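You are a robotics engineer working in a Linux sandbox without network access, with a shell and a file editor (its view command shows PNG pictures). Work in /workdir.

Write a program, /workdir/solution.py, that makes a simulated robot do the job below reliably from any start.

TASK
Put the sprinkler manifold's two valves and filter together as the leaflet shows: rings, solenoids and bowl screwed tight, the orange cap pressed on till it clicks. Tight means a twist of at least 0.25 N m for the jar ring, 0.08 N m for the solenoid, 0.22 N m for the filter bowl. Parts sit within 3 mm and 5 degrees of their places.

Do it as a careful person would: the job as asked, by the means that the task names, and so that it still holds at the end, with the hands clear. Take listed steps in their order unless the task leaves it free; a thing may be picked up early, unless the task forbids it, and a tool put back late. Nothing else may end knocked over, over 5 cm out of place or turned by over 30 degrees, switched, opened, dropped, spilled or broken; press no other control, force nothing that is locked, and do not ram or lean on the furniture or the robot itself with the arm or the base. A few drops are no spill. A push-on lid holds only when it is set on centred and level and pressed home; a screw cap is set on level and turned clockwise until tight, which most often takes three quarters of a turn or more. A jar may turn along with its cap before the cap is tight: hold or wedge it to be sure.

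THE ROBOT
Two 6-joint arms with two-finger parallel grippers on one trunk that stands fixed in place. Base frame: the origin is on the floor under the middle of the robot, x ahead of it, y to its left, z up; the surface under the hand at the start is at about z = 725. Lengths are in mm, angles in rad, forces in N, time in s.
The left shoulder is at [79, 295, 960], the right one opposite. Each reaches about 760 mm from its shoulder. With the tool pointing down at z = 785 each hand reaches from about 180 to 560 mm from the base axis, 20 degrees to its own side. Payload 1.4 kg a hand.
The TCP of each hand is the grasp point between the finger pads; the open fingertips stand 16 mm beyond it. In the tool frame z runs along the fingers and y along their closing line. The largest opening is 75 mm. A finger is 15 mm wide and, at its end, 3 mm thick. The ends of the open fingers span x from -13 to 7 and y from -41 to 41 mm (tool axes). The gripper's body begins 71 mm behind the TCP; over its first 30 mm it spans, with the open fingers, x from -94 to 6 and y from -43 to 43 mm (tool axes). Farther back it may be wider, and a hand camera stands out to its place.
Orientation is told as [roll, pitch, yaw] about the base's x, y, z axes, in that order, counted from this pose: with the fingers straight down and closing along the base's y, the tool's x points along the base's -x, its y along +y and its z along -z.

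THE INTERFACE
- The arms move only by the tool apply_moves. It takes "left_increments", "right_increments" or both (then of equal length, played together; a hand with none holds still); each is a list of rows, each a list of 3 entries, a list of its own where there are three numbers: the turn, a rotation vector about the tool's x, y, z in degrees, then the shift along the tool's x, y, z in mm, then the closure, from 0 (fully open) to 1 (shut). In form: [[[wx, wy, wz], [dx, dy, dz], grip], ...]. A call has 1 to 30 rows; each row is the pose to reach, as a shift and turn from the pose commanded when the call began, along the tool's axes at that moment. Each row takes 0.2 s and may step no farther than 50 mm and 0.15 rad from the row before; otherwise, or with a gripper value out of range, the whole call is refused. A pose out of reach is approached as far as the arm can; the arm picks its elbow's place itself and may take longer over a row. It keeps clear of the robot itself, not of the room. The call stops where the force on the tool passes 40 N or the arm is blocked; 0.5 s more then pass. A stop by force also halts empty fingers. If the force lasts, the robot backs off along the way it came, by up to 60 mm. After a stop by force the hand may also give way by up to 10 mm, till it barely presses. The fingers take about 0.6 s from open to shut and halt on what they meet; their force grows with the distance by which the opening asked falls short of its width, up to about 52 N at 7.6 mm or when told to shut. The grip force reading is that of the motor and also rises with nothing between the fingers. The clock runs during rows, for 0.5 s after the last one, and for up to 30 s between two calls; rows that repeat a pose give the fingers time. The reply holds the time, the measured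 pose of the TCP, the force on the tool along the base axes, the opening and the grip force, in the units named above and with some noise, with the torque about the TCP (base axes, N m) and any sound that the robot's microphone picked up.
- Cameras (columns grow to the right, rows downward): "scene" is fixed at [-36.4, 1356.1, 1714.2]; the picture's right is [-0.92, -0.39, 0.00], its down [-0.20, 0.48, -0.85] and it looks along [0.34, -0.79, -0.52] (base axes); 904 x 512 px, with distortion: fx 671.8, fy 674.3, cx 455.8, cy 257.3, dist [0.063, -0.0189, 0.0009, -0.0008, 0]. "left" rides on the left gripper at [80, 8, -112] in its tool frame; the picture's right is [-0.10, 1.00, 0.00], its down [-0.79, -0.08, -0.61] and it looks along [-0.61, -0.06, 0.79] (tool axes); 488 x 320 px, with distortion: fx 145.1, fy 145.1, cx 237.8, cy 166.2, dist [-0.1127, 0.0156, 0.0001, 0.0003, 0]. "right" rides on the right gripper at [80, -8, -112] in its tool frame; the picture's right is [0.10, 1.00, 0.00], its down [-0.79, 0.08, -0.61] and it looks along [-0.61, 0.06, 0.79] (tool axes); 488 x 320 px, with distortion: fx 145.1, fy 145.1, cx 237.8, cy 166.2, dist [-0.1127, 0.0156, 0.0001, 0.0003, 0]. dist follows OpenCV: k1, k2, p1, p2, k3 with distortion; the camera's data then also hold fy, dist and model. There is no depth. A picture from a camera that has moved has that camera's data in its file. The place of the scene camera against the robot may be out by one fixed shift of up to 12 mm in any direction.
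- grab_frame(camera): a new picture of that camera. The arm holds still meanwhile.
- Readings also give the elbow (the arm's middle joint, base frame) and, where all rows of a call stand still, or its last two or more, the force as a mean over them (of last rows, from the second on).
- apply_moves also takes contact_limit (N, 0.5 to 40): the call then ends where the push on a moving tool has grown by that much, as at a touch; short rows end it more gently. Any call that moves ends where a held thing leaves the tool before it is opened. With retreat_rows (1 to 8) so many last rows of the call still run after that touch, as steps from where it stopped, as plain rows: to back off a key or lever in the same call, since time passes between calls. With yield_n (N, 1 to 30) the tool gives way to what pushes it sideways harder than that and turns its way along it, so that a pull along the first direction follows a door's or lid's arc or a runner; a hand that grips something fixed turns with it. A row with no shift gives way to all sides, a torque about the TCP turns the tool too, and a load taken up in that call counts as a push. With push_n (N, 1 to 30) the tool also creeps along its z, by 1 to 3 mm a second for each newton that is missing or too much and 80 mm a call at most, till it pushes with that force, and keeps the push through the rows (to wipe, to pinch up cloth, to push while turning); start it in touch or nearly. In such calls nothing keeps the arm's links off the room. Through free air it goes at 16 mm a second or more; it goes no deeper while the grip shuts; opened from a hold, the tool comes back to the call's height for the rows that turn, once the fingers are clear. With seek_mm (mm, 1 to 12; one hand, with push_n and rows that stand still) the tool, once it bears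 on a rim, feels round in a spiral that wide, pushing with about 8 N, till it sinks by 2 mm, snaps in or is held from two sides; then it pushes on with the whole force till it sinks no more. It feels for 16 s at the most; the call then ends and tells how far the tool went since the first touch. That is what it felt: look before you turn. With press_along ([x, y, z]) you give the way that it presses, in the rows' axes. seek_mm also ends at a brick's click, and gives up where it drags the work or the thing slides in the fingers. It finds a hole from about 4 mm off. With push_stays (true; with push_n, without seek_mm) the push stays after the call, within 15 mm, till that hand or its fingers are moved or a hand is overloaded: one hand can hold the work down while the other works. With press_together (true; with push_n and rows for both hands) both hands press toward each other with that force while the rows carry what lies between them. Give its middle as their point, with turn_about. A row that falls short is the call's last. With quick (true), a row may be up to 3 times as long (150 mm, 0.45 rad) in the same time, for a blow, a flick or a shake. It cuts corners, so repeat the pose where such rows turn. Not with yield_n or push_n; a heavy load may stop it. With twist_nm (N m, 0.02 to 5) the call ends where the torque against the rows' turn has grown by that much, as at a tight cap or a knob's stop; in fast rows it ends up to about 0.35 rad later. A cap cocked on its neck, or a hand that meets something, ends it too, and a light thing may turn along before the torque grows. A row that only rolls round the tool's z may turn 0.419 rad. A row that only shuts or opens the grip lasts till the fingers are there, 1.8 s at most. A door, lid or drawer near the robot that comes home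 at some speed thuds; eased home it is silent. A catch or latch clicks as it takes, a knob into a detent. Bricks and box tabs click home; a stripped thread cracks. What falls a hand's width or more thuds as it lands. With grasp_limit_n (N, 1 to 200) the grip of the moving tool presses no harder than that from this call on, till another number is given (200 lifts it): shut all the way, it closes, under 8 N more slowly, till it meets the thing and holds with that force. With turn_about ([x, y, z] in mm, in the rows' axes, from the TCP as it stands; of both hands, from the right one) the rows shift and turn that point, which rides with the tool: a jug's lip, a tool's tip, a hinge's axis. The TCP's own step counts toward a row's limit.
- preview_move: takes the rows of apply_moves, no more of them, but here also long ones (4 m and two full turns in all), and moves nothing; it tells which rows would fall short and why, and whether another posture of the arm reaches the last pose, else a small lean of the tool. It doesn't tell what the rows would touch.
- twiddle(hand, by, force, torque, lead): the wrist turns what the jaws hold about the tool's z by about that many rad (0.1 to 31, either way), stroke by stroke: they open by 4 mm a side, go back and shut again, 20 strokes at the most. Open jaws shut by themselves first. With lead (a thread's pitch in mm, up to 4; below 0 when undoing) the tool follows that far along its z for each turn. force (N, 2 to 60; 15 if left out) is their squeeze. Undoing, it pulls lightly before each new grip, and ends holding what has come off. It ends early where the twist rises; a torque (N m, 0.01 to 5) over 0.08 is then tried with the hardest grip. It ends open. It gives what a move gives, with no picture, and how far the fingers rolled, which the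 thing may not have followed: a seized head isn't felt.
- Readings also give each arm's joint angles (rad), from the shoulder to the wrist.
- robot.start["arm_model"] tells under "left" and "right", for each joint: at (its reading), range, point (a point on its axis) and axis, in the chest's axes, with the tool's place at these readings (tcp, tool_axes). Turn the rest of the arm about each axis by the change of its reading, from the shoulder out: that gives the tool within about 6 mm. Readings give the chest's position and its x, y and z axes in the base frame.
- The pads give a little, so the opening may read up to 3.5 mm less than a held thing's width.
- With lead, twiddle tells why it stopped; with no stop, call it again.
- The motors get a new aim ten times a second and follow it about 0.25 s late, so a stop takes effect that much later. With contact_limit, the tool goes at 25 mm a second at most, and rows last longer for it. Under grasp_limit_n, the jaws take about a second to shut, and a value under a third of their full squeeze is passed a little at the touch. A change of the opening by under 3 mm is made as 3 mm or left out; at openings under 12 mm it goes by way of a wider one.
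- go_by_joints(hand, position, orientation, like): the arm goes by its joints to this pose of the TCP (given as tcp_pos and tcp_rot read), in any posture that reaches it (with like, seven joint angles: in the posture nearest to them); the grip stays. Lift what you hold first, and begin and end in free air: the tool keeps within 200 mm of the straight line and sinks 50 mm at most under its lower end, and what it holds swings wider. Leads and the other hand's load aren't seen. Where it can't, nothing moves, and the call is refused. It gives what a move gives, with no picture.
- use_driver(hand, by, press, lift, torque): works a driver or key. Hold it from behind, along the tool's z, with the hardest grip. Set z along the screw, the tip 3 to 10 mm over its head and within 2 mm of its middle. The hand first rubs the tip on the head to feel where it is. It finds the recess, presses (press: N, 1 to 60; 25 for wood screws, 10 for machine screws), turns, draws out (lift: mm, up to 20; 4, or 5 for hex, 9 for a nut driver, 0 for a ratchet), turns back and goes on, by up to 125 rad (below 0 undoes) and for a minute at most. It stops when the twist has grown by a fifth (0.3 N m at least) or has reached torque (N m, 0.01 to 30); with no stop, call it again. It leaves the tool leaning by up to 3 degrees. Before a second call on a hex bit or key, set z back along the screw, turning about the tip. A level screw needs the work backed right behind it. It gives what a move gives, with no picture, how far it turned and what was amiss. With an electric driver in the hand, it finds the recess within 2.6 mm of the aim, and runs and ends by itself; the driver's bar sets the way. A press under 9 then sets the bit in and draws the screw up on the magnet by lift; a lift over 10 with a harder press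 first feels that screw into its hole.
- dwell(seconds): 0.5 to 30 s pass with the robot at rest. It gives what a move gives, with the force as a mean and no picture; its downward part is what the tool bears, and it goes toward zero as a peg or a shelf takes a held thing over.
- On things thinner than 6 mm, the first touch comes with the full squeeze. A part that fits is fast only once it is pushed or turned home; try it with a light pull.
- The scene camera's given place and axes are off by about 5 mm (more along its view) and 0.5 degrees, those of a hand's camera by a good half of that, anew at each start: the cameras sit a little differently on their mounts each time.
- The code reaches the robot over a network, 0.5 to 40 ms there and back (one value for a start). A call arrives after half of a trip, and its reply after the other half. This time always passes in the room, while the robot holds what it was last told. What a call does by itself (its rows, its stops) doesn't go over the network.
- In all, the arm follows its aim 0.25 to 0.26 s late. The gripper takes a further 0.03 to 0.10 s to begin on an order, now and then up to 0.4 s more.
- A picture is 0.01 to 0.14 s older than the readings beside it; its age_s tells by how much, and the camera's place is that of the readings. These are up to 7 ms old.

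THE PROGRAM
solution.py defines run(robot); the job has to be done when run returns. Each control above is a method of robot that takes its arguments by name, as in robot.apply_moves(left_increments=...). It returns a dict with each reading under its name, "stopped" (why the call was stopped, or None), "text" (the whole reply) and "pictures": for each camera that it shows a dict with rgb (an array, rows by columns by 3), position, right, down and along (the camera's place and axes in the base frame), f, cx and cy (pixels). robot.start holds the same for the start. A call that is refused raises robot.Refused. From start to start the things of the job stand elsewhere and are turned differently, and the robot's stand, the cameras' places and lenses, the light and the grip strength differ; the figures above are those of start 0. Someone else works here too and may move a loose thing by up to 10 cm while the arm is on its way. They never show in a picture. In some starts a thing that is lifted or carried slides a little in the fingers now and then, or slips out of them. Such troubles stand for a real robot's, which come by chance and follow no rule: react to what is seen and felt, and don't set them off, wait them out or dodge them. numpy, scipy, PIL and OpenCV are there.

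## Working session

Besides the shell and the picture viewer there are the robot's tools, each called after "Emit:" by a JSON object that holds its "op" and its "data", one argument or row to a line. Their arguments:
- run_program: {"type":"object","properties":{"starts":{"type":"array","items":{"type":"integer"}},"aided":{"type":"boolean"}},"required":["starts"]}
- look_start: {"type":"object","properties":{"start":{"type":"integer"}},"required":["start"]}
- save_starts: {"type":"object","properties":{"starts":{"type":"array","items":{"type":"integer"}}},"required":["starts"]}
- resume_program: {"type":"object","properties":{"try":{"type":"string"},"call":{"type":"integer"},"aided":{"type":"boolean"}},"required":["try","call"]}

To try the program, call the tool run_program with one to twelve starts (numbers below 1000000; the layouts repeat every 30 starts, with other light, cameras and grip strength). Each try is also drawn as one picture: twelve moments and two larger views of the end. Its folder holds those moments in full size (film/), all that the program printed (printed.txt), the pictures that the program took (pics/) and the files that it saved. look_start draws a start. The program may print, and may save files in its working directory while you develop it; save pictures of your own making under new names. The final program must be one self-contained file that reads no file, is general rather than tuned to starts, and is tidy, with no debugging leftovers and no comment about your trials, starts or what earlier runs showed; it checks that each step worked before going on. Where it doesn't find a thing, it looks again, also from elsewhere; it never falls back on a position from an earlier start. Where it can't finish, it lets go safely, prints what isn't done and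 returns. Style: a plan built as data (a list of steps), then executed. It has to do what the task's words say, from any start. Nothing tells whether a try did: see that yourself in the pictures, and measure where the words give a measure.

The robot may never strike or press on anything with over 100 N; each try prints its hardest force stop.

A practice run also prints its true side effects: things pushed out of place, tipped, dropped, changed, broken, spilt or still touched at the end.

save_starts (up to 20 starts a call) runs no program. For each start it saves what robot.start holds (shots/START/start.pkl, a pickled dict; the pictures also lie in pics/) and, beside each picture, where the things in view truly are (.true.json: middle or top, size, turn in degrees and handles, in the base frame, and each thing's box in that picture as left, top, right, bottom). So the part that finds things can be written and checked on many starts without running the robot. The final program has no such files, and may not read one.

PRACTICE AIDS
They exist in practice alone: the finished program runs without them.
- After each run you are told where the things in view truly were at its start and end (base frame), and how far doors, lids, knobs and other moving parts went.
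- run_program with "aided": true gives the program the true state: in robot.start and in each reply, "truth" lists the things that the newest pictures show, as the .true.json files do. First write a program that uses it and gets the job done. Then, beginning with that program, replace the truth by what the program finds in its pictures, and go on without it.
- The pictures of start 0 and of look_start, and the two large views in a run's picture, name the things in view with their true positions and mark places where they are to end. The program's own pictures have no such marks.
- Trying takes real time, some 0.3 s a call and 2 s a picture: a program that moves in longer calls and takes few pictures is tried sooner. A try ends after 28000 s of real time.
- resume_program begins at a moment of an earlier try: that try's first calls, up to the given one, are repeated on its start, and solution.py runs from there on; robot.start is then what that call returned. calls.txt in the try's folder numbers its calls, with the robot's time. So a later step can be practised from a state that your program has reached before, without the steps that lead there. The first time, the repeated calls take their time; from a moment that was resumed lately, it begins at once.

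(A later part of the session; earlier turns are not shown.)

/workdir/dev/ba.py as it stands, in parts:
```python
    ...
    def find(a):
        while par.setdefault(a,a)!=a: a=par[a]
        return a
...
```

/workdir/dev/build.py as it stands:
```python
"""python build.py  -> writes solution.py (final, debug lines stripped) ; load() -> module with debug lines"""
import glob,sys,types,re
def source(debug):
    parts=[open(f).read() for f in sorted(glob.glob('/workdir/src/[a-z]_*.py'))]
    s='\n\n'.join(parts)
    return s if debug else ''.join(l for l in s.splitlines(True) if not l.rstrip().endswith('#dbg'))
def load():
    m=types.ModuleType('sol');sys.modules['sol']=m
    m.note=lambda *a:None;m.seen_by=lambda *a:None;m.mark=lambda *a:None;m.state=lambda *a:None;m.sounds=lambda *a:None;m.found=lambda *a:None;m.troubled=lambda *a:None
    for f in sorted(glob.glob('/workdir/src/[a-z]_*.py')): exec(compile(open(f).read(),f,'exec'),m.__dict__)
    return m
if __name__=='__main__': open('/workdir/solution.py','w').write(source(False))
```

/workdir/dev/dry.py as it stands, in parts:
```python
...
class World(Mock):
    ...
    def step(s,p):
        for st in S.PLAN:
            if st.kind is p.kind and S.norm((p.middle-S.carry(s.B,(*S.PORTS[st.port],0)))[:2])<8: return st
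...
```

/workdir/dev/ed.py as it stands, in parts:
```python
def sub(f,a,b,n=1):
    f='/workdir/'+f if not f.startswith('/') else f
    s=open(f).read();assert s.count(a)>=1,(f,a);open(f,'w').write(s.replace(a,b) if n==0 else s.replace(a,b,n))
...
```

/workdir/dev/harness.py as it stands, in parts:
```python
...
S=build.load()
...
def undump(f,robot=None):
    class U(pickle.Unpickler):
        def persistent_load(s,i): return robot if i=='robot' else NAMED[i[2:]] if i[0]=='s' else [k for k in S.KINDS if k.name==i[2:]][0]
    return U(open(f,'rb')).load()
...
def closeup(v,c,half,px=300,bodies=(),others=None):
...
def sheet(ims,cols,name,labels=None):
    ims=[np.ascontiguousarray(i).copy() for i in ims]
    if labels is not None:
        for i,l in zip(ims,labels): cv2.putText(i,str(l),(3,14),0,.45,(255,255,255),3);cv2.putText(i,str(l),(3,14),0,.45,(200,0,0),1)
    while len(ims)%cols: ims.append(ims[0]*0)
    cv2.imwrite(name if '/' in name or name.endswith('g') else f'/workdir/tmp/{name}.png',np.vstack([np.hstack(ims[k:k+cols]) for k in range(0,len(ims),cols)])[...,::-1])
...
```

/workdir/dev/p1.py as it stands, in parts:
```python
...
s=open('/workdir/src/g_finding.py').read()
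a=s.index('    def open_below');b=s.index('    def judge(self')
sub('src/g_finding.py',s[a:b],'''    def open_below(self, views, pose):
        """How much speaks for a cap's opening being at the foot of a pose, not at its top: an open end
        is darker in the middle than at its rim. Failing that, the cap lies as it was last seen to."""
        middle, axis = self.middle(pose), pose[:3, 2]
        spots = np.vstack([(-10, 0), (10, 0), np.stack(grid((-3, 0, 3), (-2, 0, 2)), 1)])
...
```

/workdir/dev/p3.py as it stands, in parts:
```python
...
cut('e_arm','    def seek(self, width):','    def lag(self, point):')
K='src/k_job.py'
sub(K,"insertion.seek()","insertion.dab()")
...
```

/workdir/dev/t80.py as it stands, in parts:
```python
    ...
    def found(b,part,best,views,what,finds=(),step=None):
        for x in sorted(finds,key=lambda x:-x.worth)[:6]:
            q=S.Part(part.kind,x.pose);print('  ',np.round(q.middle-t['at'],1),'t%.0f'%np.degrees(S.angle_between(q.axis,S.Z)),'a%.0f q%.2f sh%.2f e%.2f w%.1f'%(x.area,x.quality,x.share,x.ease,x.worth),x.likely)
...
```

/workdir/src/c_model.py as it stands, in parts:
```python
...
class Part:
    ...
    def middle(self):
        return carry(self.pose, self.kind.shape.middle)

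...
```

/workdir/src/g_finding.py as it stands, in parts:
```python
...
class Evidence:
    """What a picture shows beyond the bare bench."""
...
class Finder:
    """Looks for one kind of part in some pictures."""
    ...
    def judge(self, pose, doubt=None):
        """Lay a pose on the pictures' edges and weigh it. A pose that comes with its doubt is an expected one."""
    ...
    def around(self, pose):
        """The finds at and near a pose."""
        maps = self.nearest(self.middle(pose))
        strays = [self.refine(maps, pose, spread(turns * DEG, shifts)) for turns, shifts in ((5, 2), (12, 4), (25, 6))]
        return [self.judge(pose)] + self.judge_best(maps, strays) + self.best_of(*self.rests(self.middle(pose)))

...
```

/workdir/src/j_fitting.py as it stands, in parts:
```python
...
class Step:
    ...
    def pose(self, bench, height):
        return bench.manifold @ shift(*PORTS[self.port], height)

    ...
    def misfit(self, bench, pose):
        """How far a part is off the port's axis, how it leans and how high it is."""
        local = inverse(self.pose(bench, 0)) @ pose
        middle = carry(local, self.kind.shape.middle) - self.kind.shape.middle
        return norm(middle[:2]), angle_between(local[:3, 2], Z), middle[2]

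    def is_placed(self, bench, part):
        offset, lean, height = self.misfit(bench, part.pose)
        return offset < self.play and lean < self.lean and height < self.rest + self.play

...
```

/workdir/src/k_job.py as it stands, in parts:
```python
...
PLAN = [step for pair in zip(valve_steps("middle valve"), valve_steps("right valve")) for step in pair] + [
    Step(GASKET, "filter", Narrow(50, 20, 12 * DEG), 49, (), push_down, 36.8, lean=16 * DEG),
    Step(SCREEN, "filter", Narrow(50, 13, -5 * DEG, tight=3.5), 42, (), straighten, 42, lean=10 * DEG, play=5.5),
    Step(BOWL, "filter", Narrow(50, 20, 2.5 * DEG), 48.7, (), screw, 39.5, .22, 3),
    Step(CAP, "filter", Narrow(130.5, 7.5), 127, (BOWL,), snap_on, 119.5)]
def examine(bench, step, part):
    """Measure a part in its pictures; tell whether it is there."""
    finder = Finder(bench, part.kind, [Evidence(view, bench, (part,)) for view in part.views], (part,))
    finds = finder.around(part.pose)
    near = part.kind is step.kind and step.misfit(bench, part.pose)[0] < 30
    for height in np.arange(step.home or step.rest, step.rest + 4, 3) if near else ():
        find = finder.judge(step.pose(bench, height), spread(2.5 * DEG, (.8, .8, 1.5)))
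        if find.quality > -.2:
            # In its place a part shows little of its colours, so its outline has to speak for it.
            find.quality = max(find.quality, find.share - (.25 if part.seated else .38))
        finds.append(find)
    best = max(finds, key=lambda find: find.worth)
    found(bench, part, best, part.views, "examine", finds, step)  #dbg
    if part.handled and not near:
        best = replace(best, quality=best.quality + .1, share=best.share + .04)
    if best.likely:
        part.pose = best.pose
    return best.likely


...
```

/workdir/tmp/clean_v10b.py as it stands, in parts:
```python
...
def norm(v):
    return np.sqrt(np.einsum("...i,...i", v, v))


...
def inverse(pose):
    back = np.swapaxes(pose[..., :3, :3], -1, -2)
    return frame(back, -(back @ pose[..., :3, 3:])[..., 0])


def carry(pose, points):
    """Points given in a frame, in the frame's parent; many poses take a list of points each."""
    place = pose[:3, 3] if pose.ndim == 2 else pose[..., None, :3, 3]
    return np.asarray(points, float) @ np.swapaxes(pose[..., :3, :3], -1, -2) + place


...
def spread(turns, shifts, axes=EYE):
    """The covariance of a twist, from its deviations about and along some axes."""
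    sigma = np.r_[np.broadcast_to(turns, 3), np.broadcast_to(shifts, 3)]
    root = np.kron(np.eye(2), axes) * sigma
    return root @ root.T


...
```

```bash
cd /workdir/dev; awk '$1>=346 && $1<=358' ../runs/038_start12/trace.txt | cut -c1-220; cat > t105.py <<'E'
from harness import *
import sys
d=sys.argv[1];ims=[]
for f in sys.argv[2:]:
    c=undump(f'../runs/{d}/cases/{f}.pkl');b=c['b'];part=c['part'];step=(S.PLAN[:12:2]+S.PLAN[14:])[c['step']] if d.startswith('038') else S.PLAN[c['step']]
    print(f,'prior',step.misfit(b,part.pose),part.seated,part.handled,len(c['views']))
    for v in c['views']:
        ims+=[closeup(v,step.pose(b,95)[:3,3],90,420),closeup(v,step.pose(b,95)[:3,3],90,420,[(part.kind.shape,step.pose(b,88.3))])]
    F=S.Finder(b,part.kind,[S.Evidence(v,b,(part,)) for v in c['views']],(part,))
    for x in F.around(part.pose): print(' around',np.round(step.misfit(b,x.pose),1),round(x.quality,2),round(x.share,2),round(x.worth,3),x.likely)
    for h in np.arange(step.home or step.rest,step.rest+4,3):
        x=F.judge(step.pose(b,h),S.spread(2.5*S.DEG,(.8,.8,1.5)));print(' seat',h,np.round(step.misfit(b,x.pose),1),round(x.quality,2),round(x.share,2),round(x.worth,3),x.likely)
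sheet(ims,2 if len(ims)<3 else 4,'/workdir/tmp/a.jpg')
E
python t105.py 038_start12 0353_examine; sed -n 1,200p ../src/g_finding.py
```

```text
346 sink [ 1.13 -0.22 88.87 -0.4  -0.2 ] lag [ 2.16 -1.43 -0.38]
353 look right share 0.44 fits 1 step [-0.11 -0.06 -0.22  0.25 -0.98 -0.23] man [-0.74  0.3   1.6 ]
353 examine solenoid (17,30,23.1) t180 q0.19 sh0.17 e1.00 TRUE t0 err(-23.7,30.4,-91.9)
356 look left share 0.4 fits 1 step [-0.04 -0.14 -0.04 -0.53  1.01  0.87] man [-0.9  -0.19  0.42]
358 look left share 0.46 fits 1 step [-0.02 -0.07 -0.09 -0.09 -0.26 -0.57] man [-0.89 -0.15  0.28]
358 examine solenoid (21,47,35.1) t155 q0.16 sh0.05 e0.55 TRUE t0 err(-20.2,46.9,-79.9)
358 stock solenoid (44,96,12.6) t90 q0.27 sh0.21 e1.00 TRUE t0 err(2.5,95.6,-102.4)
0353_examine prior (np.float64(2.070953910082541), np.float64(0.014438292791689289), np.float64(89.51959982066748)) True True 1
 around [ 0.5  0.  88.5] -0.04 0.52 0.355 False
 around [ 7.1  0.3 91.1] -0.01 0.26 0.051 False
 around [  2.3   0.3 102.1] 0.0 0.08 0.0 False
 around [ 41.3   1.6 -10.5] 0.22 0.01 0.004 False
 around [37.3  3.1  0.1] 0.19 0.17 3.356 True
 seat 83.5 [ 0.4  0.  84.3] -0.29 0.26 -0.836 False
 seat 86.5 [ 0.6  0.  88.4] -0.07 0.5 0.358 False
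 seat 89.5 [ 0.7  0.  88.5] -0.04 0.51 0.483 False
# ---------------------------------------------------------------- finding parts

TONES = np.array([[1 / 3, .707, .408], [1 / 3, 0, -.816], [1 / 3, -.707, .408]], np.float32)
TINT = np.float32([-.1, .16, -.02])         # what the wood's glow does to the tones of a flank
SEARCHED = ((-340, 235), (-385, 370))       # in the board's frame


def tones(colours):
    """Brightness and two axes of hue; light and shade change only the first."""
    return np.log(np.maximum(colours, 0).astype(np.float32) + 12) @ TONES


def bell(offsets, sigma):
    return np.exp((offsets / np.float32(sigma)) ** 2 @ np.float32([-.5] * 3))


def blurred(image, width):
    return cv2.GaussianBlur(image, None, width)


class Evidence:
    """What a picture shows beyond the bare bench."""

    def __init__(self, view, bench, sought):
        self.view, self.seen = view, tones(view.image)
        self.rays = view.rays(view.pixels(2))
        depth, colours, owners = (self.image(a) for a in cast(
            placed(bench.board, TABLE) + bench.fixture(*sought), view.eye, self.rays))
        self.depth, self.weight = np.minimum(depth, 1e4), np.isfinite(colours[..., 0]).astype(np.float32)
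        seen, bare = cv2.resize(self.seen, None, None, .5, .5, cv2.INTER_AREA), tones(np.nan_to_num(colours))
        # The table's and the board's own tones follow the picture, with its blotches and soft shadows.
        close = (depth < 500) & (self.weight > 0)
        for owner in (0, 1):
            area = (owners == owner)[..., None].astype(np.float32)
            if (close & (owners == owner)).any():
                bare += area * np.median((seen - bare)[close & (owners == owner)], 0)
            for width, sigma in ((10, (.35, .04, .035)), (5, (.2, .035, .03)), (2.5, (.1, .03, .025))):
                alike = area * bell(seen - bare, sigma)[..., None]
                bare += area * blurred(alike * (seen - bare), width) / (blurred(alike, width)[..., None] + .03)
        bare, built = blurred(self.enlarged(bare), .7), cv2.dilate(np.float32(owners > 1), np.ones((3, 3)))
        steep = np.hypot(*np.gradient(bare, axis=(0, 1))) * 1.2
        sigma = steep + np.float32([.07, .03, .025]) + self.enlarged(built)[..., None] * np.float32([.25, .04, .03])
        offsets = self.seen - bare
        shadow = bell(offsets + np.float32(.2 * X), sigma * np.float32([3, 1.5, 1.5]))
        self.bare = (bell(offsets, sigma) + .02 * shadow) / sigma.prod(-1)
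        even = np.exp(-(cv2.dilate(norm(steep), np.ones((5, 5))) / .05) ** 2)
        self.mirrored = .3 * even * bell(offsets + np.float32(.3 * X), (.17, .07, .05))
        self.weight *= 1 - .5 * built
        self.cover(view.hands + bench.scenery(*sought)[1:] + placed(bench.board, SURROUNDINGS))

    def image(self, values):
        return values.reshape(*self.view.size // 2, *values.shape[1:]).swapaxes(0, 1).astype(np.float32)

    def enlarged(self, image):
        return cv2.resize(image.astype(np.float32), tuple(self.view.size))

    def cover(self, bodies):
        """Known things hide what is behind them, and their own pixels tell nothing more."""
        depth = cv2.erode(self.image(cast(bodies, self.view.eye, self.rays)[0]), np.ones((3, 3)))
        self.weight[depth < self.depth + 10] = 0
        self.depth = np.minimum(self.depth, depth)

    def maps(self, colours):
        """How much each pixel speaks for each colour, from -1 to 1; the last map is for their absence."""
        maps = []
        for colour in colours:
            mirror = np.isnan(colour[0])
            tone = tones(np.array(STEEL if mirror else colour) * .85)
            vivid = norm(tone[1:])
            hue = turn(X, np.arctan2(tone[2], tone[1])).astype(np.float32)
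            offsets, sigma = self.seen - tone * np.float32([1, .88, .88]), (.3, .05 + .22 * vivid, .04 + .05 * vivid)
            odds = (500 * bell(offsets @ hue, sigma) + 250 * bell((offsets - TINT) @ hue, sigma) + 3) / (self.bare + 8)
            odds = odds + .6 * np.array_equal(colour, MESH)     # it can hardly be told from wood
            maps.append(np.log(odds + mirror * (12 + 2000 * self.mirrored) / (self.bare + 8) ** .6))
        best = np.maximum(np.max(maps, 0), 0)
        maps = np.tanh(np.float32(maps + [-best]) / 3) - np.float32([.12 * np.minimum(best - m, best) for m in maps] + [0 * best])
        return maps * self.enlarged(self.weight)


class Sprites:
    """Evenly spread points of a shape's visible surface, for each angle between its axis and the
    line of sight. Every third point lies just outside the outline."""
    STEP = 10 * DEG

    def __init__(self, shape):
        self.colours = np.array(list({str(colour): colour for colour in shape.colours}.values()))
        size, rows = shape.radius + 7, []
        plane = (np.arange(6000)[:, None] * [.754878, .56984] % 1 * 2 - 1) * size
        for camera in turn(Y, np.arange(19) * self.STEP):
            eye, rays = 250 * camera[:, 2], unit(np.insert(plane, 2, -250, 1) @ camera.T)
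            depth, colours, _ = shape.cast(eye + shape.middle, rays)
            hit = np.isfinite(depth)
            halo = abs(KDTree(plane[hit]).query(plane)[0] - 5) < 2
            some = np.c_[np.flatnonzero(hit)[:128].reshape(-1, 2), np.flatnonzero(halo)[:64]].ravel()
            paints = norm(np.nan_to_num(colours[some, None]) - np.nan_to_num(self.colours)).argmin(1)
            rows.append((eye + rays[some] * np.where(hit, depth, 250)[some, None],
                         np.where(hit[some], paints, len(self.colours)), hit.mean() * 4 * size ** 2))
        self.points, paints, self.areas = (np.array(column) for column in zip(*rows))
        # A polished flank mirrors the floor when it stands and the lamps when it lies.
        self.paints = np.array([np.where(np.isnan(np.r_[self.colours[:, 0], 0])[paints], 0, paints), paints])

    @staticmethod
    @cache
    def of(kind):
        return Sprites(kind.shape)


@dataclass
class Find:
    kind: Kind
    pose: np.ndarray
    area: float             # of it that the pictures show
    quality: float          # the mean evidence of the colours there
    share: float            # of the outline that meets an edge
    ease: float             # how readily a part would stay in that pose

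    @property
    def worth(self):
        return self.area * (self.quality + .12) * self.share ** 2 * self.ease

    @property
    def likely(self):
        return self.quality > min(.07, .54 - self.share) and self.share > self.kind.outline


class Finder:
    """Looks for one kind of part in some pictures."""

    def __init__(self, bench, kind, pictures, sought=()):
        self.bench, self.kind, self.sprites, self.others = bench, kind, Sprites.of(kind), bench.all_but(*sought)
        self.levels = level_poses(kind)
        self.last_axis = sum(((.3 if part.seated else .001) * part.axis for part in sought), np.zeros(3))
        self.maps = [(picture, picture.maps(self.sprites.colours)) for picture in pictures]

    def middle(self, pose):
        return carry(pose, self.kind.shape.middle)

    def nearest(self, point):
        """The pictures that show a point best, with their maps."""
        def distance(picture):
            pixel, far = picture.view.project(point), norm(point - picture.view.eye)
            free = picture.view.shows(pixel) and picture.view.sample(pixel / 2, picture.depth) > far - 30
            return far + 1e3 * (not free)
        return sorted(self.maps, key=lambda pair: distance(pair[0]))[:5]

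    def weigh(self, maps, poses, count):
        """The evidence for each pose, and the area that it comes from."""
        middles, axes = poses[:, :3] @ np.r_[self.kind.shape.middle, 1], poses[:, :3, 2]
        upright, total, area = (abs(axes[:, 2]) > .8).astype(int), 0, 0
        for picture, stack in maps:
            view = picture.view
            sight = unit(view.eye - middles)
            k = np.round(angle_between(sight, axes) / Sprites.STEP).astype(int)
            aside = unit(np.cross(axes, sight))
            points = middles[:, None] + self.sprites.points[k, :count] @ np.stack([np.cross(aside, axes), aside, axes], 1)
            pixels = view.project(points)
            halved = pixels / 2 - .25
            shown = view.shows(pixels) & (view.sample(halved, picture.depth) > norm(points - view.eye) - 6)
            pixels[..., 1] += self.sprites.paints[upright, k, :count] * stack.shape[1]
            size = 1.5 * self.sprites.areas[k] * (200 / norm(view.eye - middles)) ** 2
            total = total + size * (shown * view.sample(pixels, stack.reshape(-1, stack.shape[2]))).mean(1)
            area = area + size / 1.5 * (shown * view.sample(halved, picture.weight)).mean(1)
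        return total, area

    def spots(self, count):
        """The places on the floor above which the pictures agree most on the part's colours."""
        cell = np.clip(self.kind.radius / 2, 2.5, 6)
        xs, ys = (np.arange(*span, cell) for span in SEARCHED)
        floor = self.bench.on_floor(carry(self.bench.board, np.stack(grid(xs, ys, [0]), 1)))
        top = self.bench.on_top(floor)
        floor = np.where(top[:, 2:] > floor[:, 2:] + 15, top, floor)
        points = floor + np.linspace(3, max(self.kind.length - 1, 11), 4)[:, None, None] * Z
        total, weight = np.zeros(points.shape[:2]), np.full(points.shape[:2], .3)
        for picture, stack in self.maps:
            view = picture.view
            far = norm(points - view.eye)
            near = far < 480
            pixels = view.project(points[near])
            counts = view.shows(pixels) * (view.sample(pixels / 2, picture.depth) > far[near] - 6) * (200 / far[near]) ** 2
            total[near] += counts * view.sample(pixels, stack[:-1].max(0))
            weight[near] += counts
        worth = (np.maximum(total / weight, 0) ** 2).sum(0).reshape(len(xs), -1)
        worth = (blurred(worth, .6 * self.kind.radius / cell) - .7 * blurred(worth, 2 * self.kind.radius / cell)).ravel()
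        for _ in range(count):
            spot = floor[worth.argmax()]
            worth[norm((floor - spot)[:, :2]) < .8 * self.kind.shape.radius] = -np.inf
            yield spot

    def refine(self, maps, pose, doubt):
        middle = self.middle(pose)
        x, _ = search(lambda xs: self.weigh(maps, twist(xs, middle) @ pose, 75)[0], np.zeros(6), doubt, 6, 96,
                      self.bench.random)
        return twist(x, middle) @ pose

    def ease(self, pose):
        """1 on the level floor, less if it leans on something or on nothing, 0 inside something."""
        points = carry(pose, part_balls(self.kind)[:, :3])
        floors = self.bench.on_floor(points)[:, 2]
        tilt, height = angle_between(pose[:3, 2], Z), pose[2, 3] - floors[0]
        if np.ptp(floors) < 1 and any(abs(angle_between(rest[:3, 2], Z) - tilt) < 2 * DEG and abs(rest[2, 3] - height) < 1
```

View /workdir/tmp/a.jpg

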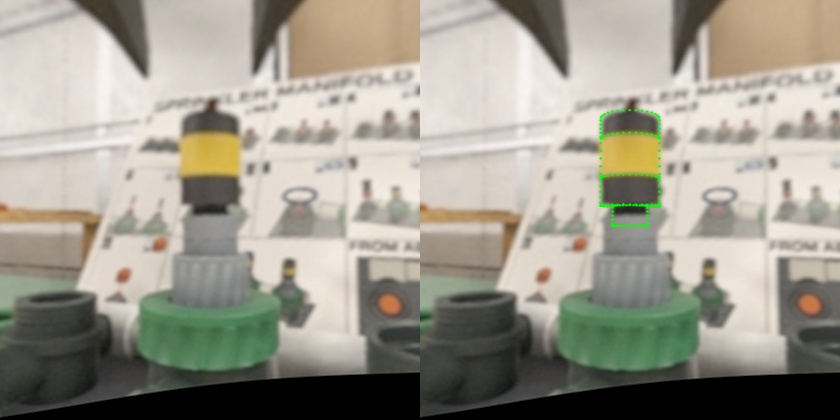

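```bash
cd /workdir/dev; sed -n 200,308p ../src/g_finding.py; ls -d ../runs/*/cases | sed 's#../runs/##; s#_.*##' | uniq -c | tail -22 | tr '\n' ' '; ls ../runs/*/cases/*examine.pkl | wc -l; df -h /workdir | tail -1
```

```text
        if np.ptp(floors) < 1 and any(abs(angle_between(rest[:3, 2], Z) - tilt) < 2 * DEG and abs(rest[2, 3] - height) < 1
                                      for rest in self.levels):
            return 1
        room = gaps(self.others, points, 1)
        leans = np.ptp(floors) > 1 or (room[points[:, 2] > floors + 4.5] < 2.5).any()
        return 0 if room.min() < -4 else (.85 if leans else .55) * np.exp(-(min(room.min(), 0) / 3) ** 2)

    def open_below(self, views, pose):
        """How much speaks for a cap's opening being at the foot of a pose, not at its top: an open end
        is darker in the middle than at its rim. Failing that, the cap lies as it was last seen to."""
        middle, axis = self.middle(pose), pose[:3, 2]
        spots = np.vstack([(-10, 0), (10, 0), np.stack(grid((-3, 0, 3), (-2, 0, 2)), 1)])
        evidence = self.last_axis @ axis
        for view in views:
            sight = unit(view.eye - middle)
            facing, aside = sight @ axis, unit(np.cross(axis, sight))
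            end = middle + np.sign(facing) * self.kind.length / 2 * axis
            pixels = view.project(end + spots @ [aside, np.cross(aside, axis)])
            if abs(facing) > .22 and view.shows(pixels).all():
                red = view.sample(pixels)[:, 0]
                evidence += facing * abs(facing) * np.clip(np.median(red[2:]) / (red[:2].mean() + 1) - .9, -.15, .15)
        return evidence

    def judge(self, pose, doubt=None):
        """Lay a pose on the pictures' edges and weigh it. A pose that comes with its doubt is an expected one."""
        maps, ease, expected = self.nearest(self.middle(pose)), 1.1, doubt is not None
        if not expected:
            ease = self.ease(pose)
            doubt = spread((1e-4, 1e-4, 3 * DEG), (1.5, 1.5, .2)) if ease == 1 else spread(3 * DEG, 1.5)
        views = [picture.view for picture, _ in maps]
        motion, _, share = fit_bodies(views, [(self.kind.shape, pose)], self.others,
                                      self.middle(pose), doubt, (3, 2) if len(maps) > 2 else (5, 3))
        poses = np.array([motion @ pose, turned_over(self.kind, motion @ pose)])
        scores, areas = self.weigh(maps, poses, 192)
        if self.kind.reversible:
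            k = poses[:, 2, 2].argmax()
        elif self.kind is CAP and not expected:
            k = int(self.open_below(views, poses[0]) < 0)
        else:
            # Where the outline is the same either way up, the colours have to tell.
            k = 0 if expected or any(radius < self.kind.radius for radius, *_ in self.kind.shape.drums) else scores.argmax()
        quality, goodwill = scores[k] / (areas[k] + .2 * self.sprites.areas.mean()), self.bench.goodwill * (not expected)
        return Find(self.kind, poses[k], areas[k], quality + goodwill, share + goodwill, ease)

    def judge_best(self, maps, poses):
        scores, areas = self.weigh(maps, np.array(poses), 192)
        scores *= [self.ease(pose) > 0 for pose in poses]
        return [self.judge(pose) for pose, score, area in zip(poses, scores, areas)
                if score > max(.7 * scores.max(), .06 * area)]

    def rests(self, spot):
        """The ways to rest near a spot, with their scores."""
        kind, steps = self.kind, np.linspace(-.8, .8, 9) * self.kind.shape.radius
        rests = self.levels[:2] + [frame(turn(Z, heading)) @ pose for pose in self.levels[2:] for heading in ROLLS[::3]]
        places = self.bench.on_floor(spot + np.stack(grid(steps, steps, [0]), 1))
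        raised = self.bench.on_top(places)
        places = np.vstack([places, raised[raised[:, 2] > places[:, 2] + 1]])
        poses = moved(np.array(rests)[:, None], places).reshape(-1, 4, 4)
        return poses, self.weigh(self.nearest(spot + kind.shape.middle), poses, 30)[0]

    def best_of(self, poses, scores):
        """The finds that can be made of some rough poses, lying level or leaning on something."""
        kind, maps, guesses = self.kind, self.nearest(self.middle(poses[scores.argmax()])), []
        slide = spread(0, (1 - Z) * kind.shape.radius / 6)
        for _ in range(4):
            pose = poses[scores.argmax()]
            cosines = poses[:, :3, 2] @ pose[:3, 2]
            scores = np.where((abs(cosines) if kind.reversible else cosines) > .77, -np.inf, scores)
            pose = self.refine(maps, pose, spread((0, 0, 12 * DEG), 0) + slide)
            guesses += [pose, self.refine(maps, pose, spread(12 * DEG, (2.5, 2.5, 4)) + slide)]
        return self.judge_best(maps, guesses)

    def around(self, pose):
        """The finds at and near a pose."""
        maps = self.nearest(self.middle(pose))
        strays = [self.refine(maps, pose, spread(turns * DEG, shifts)) for turns, shifts in ((5, 2), (12, 4), (25, 6))]
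        return [self.judge(pose)] + self.judge_best(maps, strays) + self.best_of(*self.rests(self.middle(pose)))

    def anywhere(self, count):
        """The finds at the likeliest places."""
        places, finds = [], []
        for poses, scores in sorted(map(self.rests, self.spots(36)), key=lambda pair: -pair[1].max()):
            place = self.middle(poses[scores.argmax()])
            if len(places) < count and scores.max() > 0 and all(norm(place - p) > 1.5 * self.kind.radius for p in places):
                places.append(place)
                finds += self.best_of(poses, scores)
        return finds


def take_stock(bench, views, kinds, refuted=()):
    """List the parts that are missing and that the pictures show, but not at places where they were sought in vain."""
    pictures = [Evidence(view, bench, ()) for view in views]
    for kind in kinds:
        finds = Finder(bench, kind, pictures).anywhere(bench.missing(kind) + 4) if bench.missing(kind) else []
        for find in sorted(finds, key=lambda find: -find.worth):
            part = Part(kind, find.pose)
            taken = [p.middle for p in (*bench.parts, *refuted) if p.kind is kind]
            if find.likely and bench.missing(kind) and all(norm(part.middle - p) > 1.5 * kind.radius for p in taken):
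                bench.parts.append(part)
                found(bench, part, find, views, "stock")  #dbg
                for picture in pictures:
                    picture.cover([part.body])


def search_bench(bench, refuted=()):
    """Survey the bench and list all loose parts anew."""
    views = bench.survey()
    bench.parts, bench.surveyed = [part for part in bench.parts if part.port], True
    take_stock(bench, views, KINDS, refuted)
      8 021      12 023      12 024       1 025      12 026      12 027      12 028      12 030       1 031       1 032      12 033       1 034      12 035       1 036       1 037      12 038 2720
/dev/vda        252G   15G   67G  19% /
```

```bash
cd /workdir/dev; PYTHONPATH=. python - <<'E'
from ed import *
sub('src/k_job.py','''    best = max(finds, key=lambda find: find.worth)
    found(bench, part, best, part.views, "examine", finds, step)  #dbg
''','''    # It takes much more to believe that a part that was felt to go in lies somewhere else.
    best = max(finds, key=lambda find: find.worth / (1 + 5 * (part.seated and norm(finder.middle(find.pose) - part.middle) > 25)))
    found(bench, part, best, part.views, "examine", finds, step)  #dbg
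''')
E
cat > t106.py <<'E'
from harness import *
import glob,sys
n=0
for f in sorted(glob.glob('../runs/0[23]*/cases/*examine.pkl')):
    try: c=undump(f)
    except Exception as e: continue
    part,b=c['part'],c['b']
    if not part.seated: continue
    n+=1
    far=S.norm(S.Part(part.kind,c['best']).middle-part.middle)
    if far<25: continue
    steps=[s for s in S.PLAN if s.kind is part.kind];step=min(steps,key=lambda s:s.misfit(b,part.pose)[0]);t=c['truth']
    part.views=c['views'];b.__dict__.setdefault('goodwill',0)
    try: ok=S.examine(b,step,part)
    except Exception as e: print(f,repr(e));continue
    tm=None if not t else np.round(S.carry(S.inverse(step.pose(b,0)),t['at']),0)
    print(f[8:],part.kind.name,'old far',round(far),'new',ok,np.round(step.misfit(b,part.pose),1),step.is_placed(b,part),'truth',tm,t and t['tilt'],flush=True)
print(n)
E
timeout 560 python t106.py
```

```text
026_start86/cases/0284_examine.pkl bonnet old far 39 new True [10.9  0.   0. ] False truth [ -7. -41.  59.] 123
026_start88/cases/0582_examine.pkl jar ring old far 40 new True [35.3  0.9 20.6] False truth [-6. 31. 28.] 51
026_start88/cases/0713_examine.pkl jar ring old far 47 new True [ 2.8  0.  -0. ] True truth [-0. -4.  9.] 180
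038_start12/cases/0353_examine.pkl solenoid old far 96 new True [ 0.6  0.  88.4] True truth [  1.  -1. 115.] 0
1279
```

```bash
cd /workdir/dev; python build.py; python lint.py; cp ../solution.py ../tmp/clean_v12.py; wc -l ../solution.py; grep -c dbg ../solution.py
```

```text
UNDEFINED self in top
UNDEFINED bench in top
UNDEFINED part in top
unused global run
unused local snap_on 2287 {'step'}
unused local outline 227 {'eye'}
unused attrs []
long lines 0 131
2653 ../solution.py
0
```

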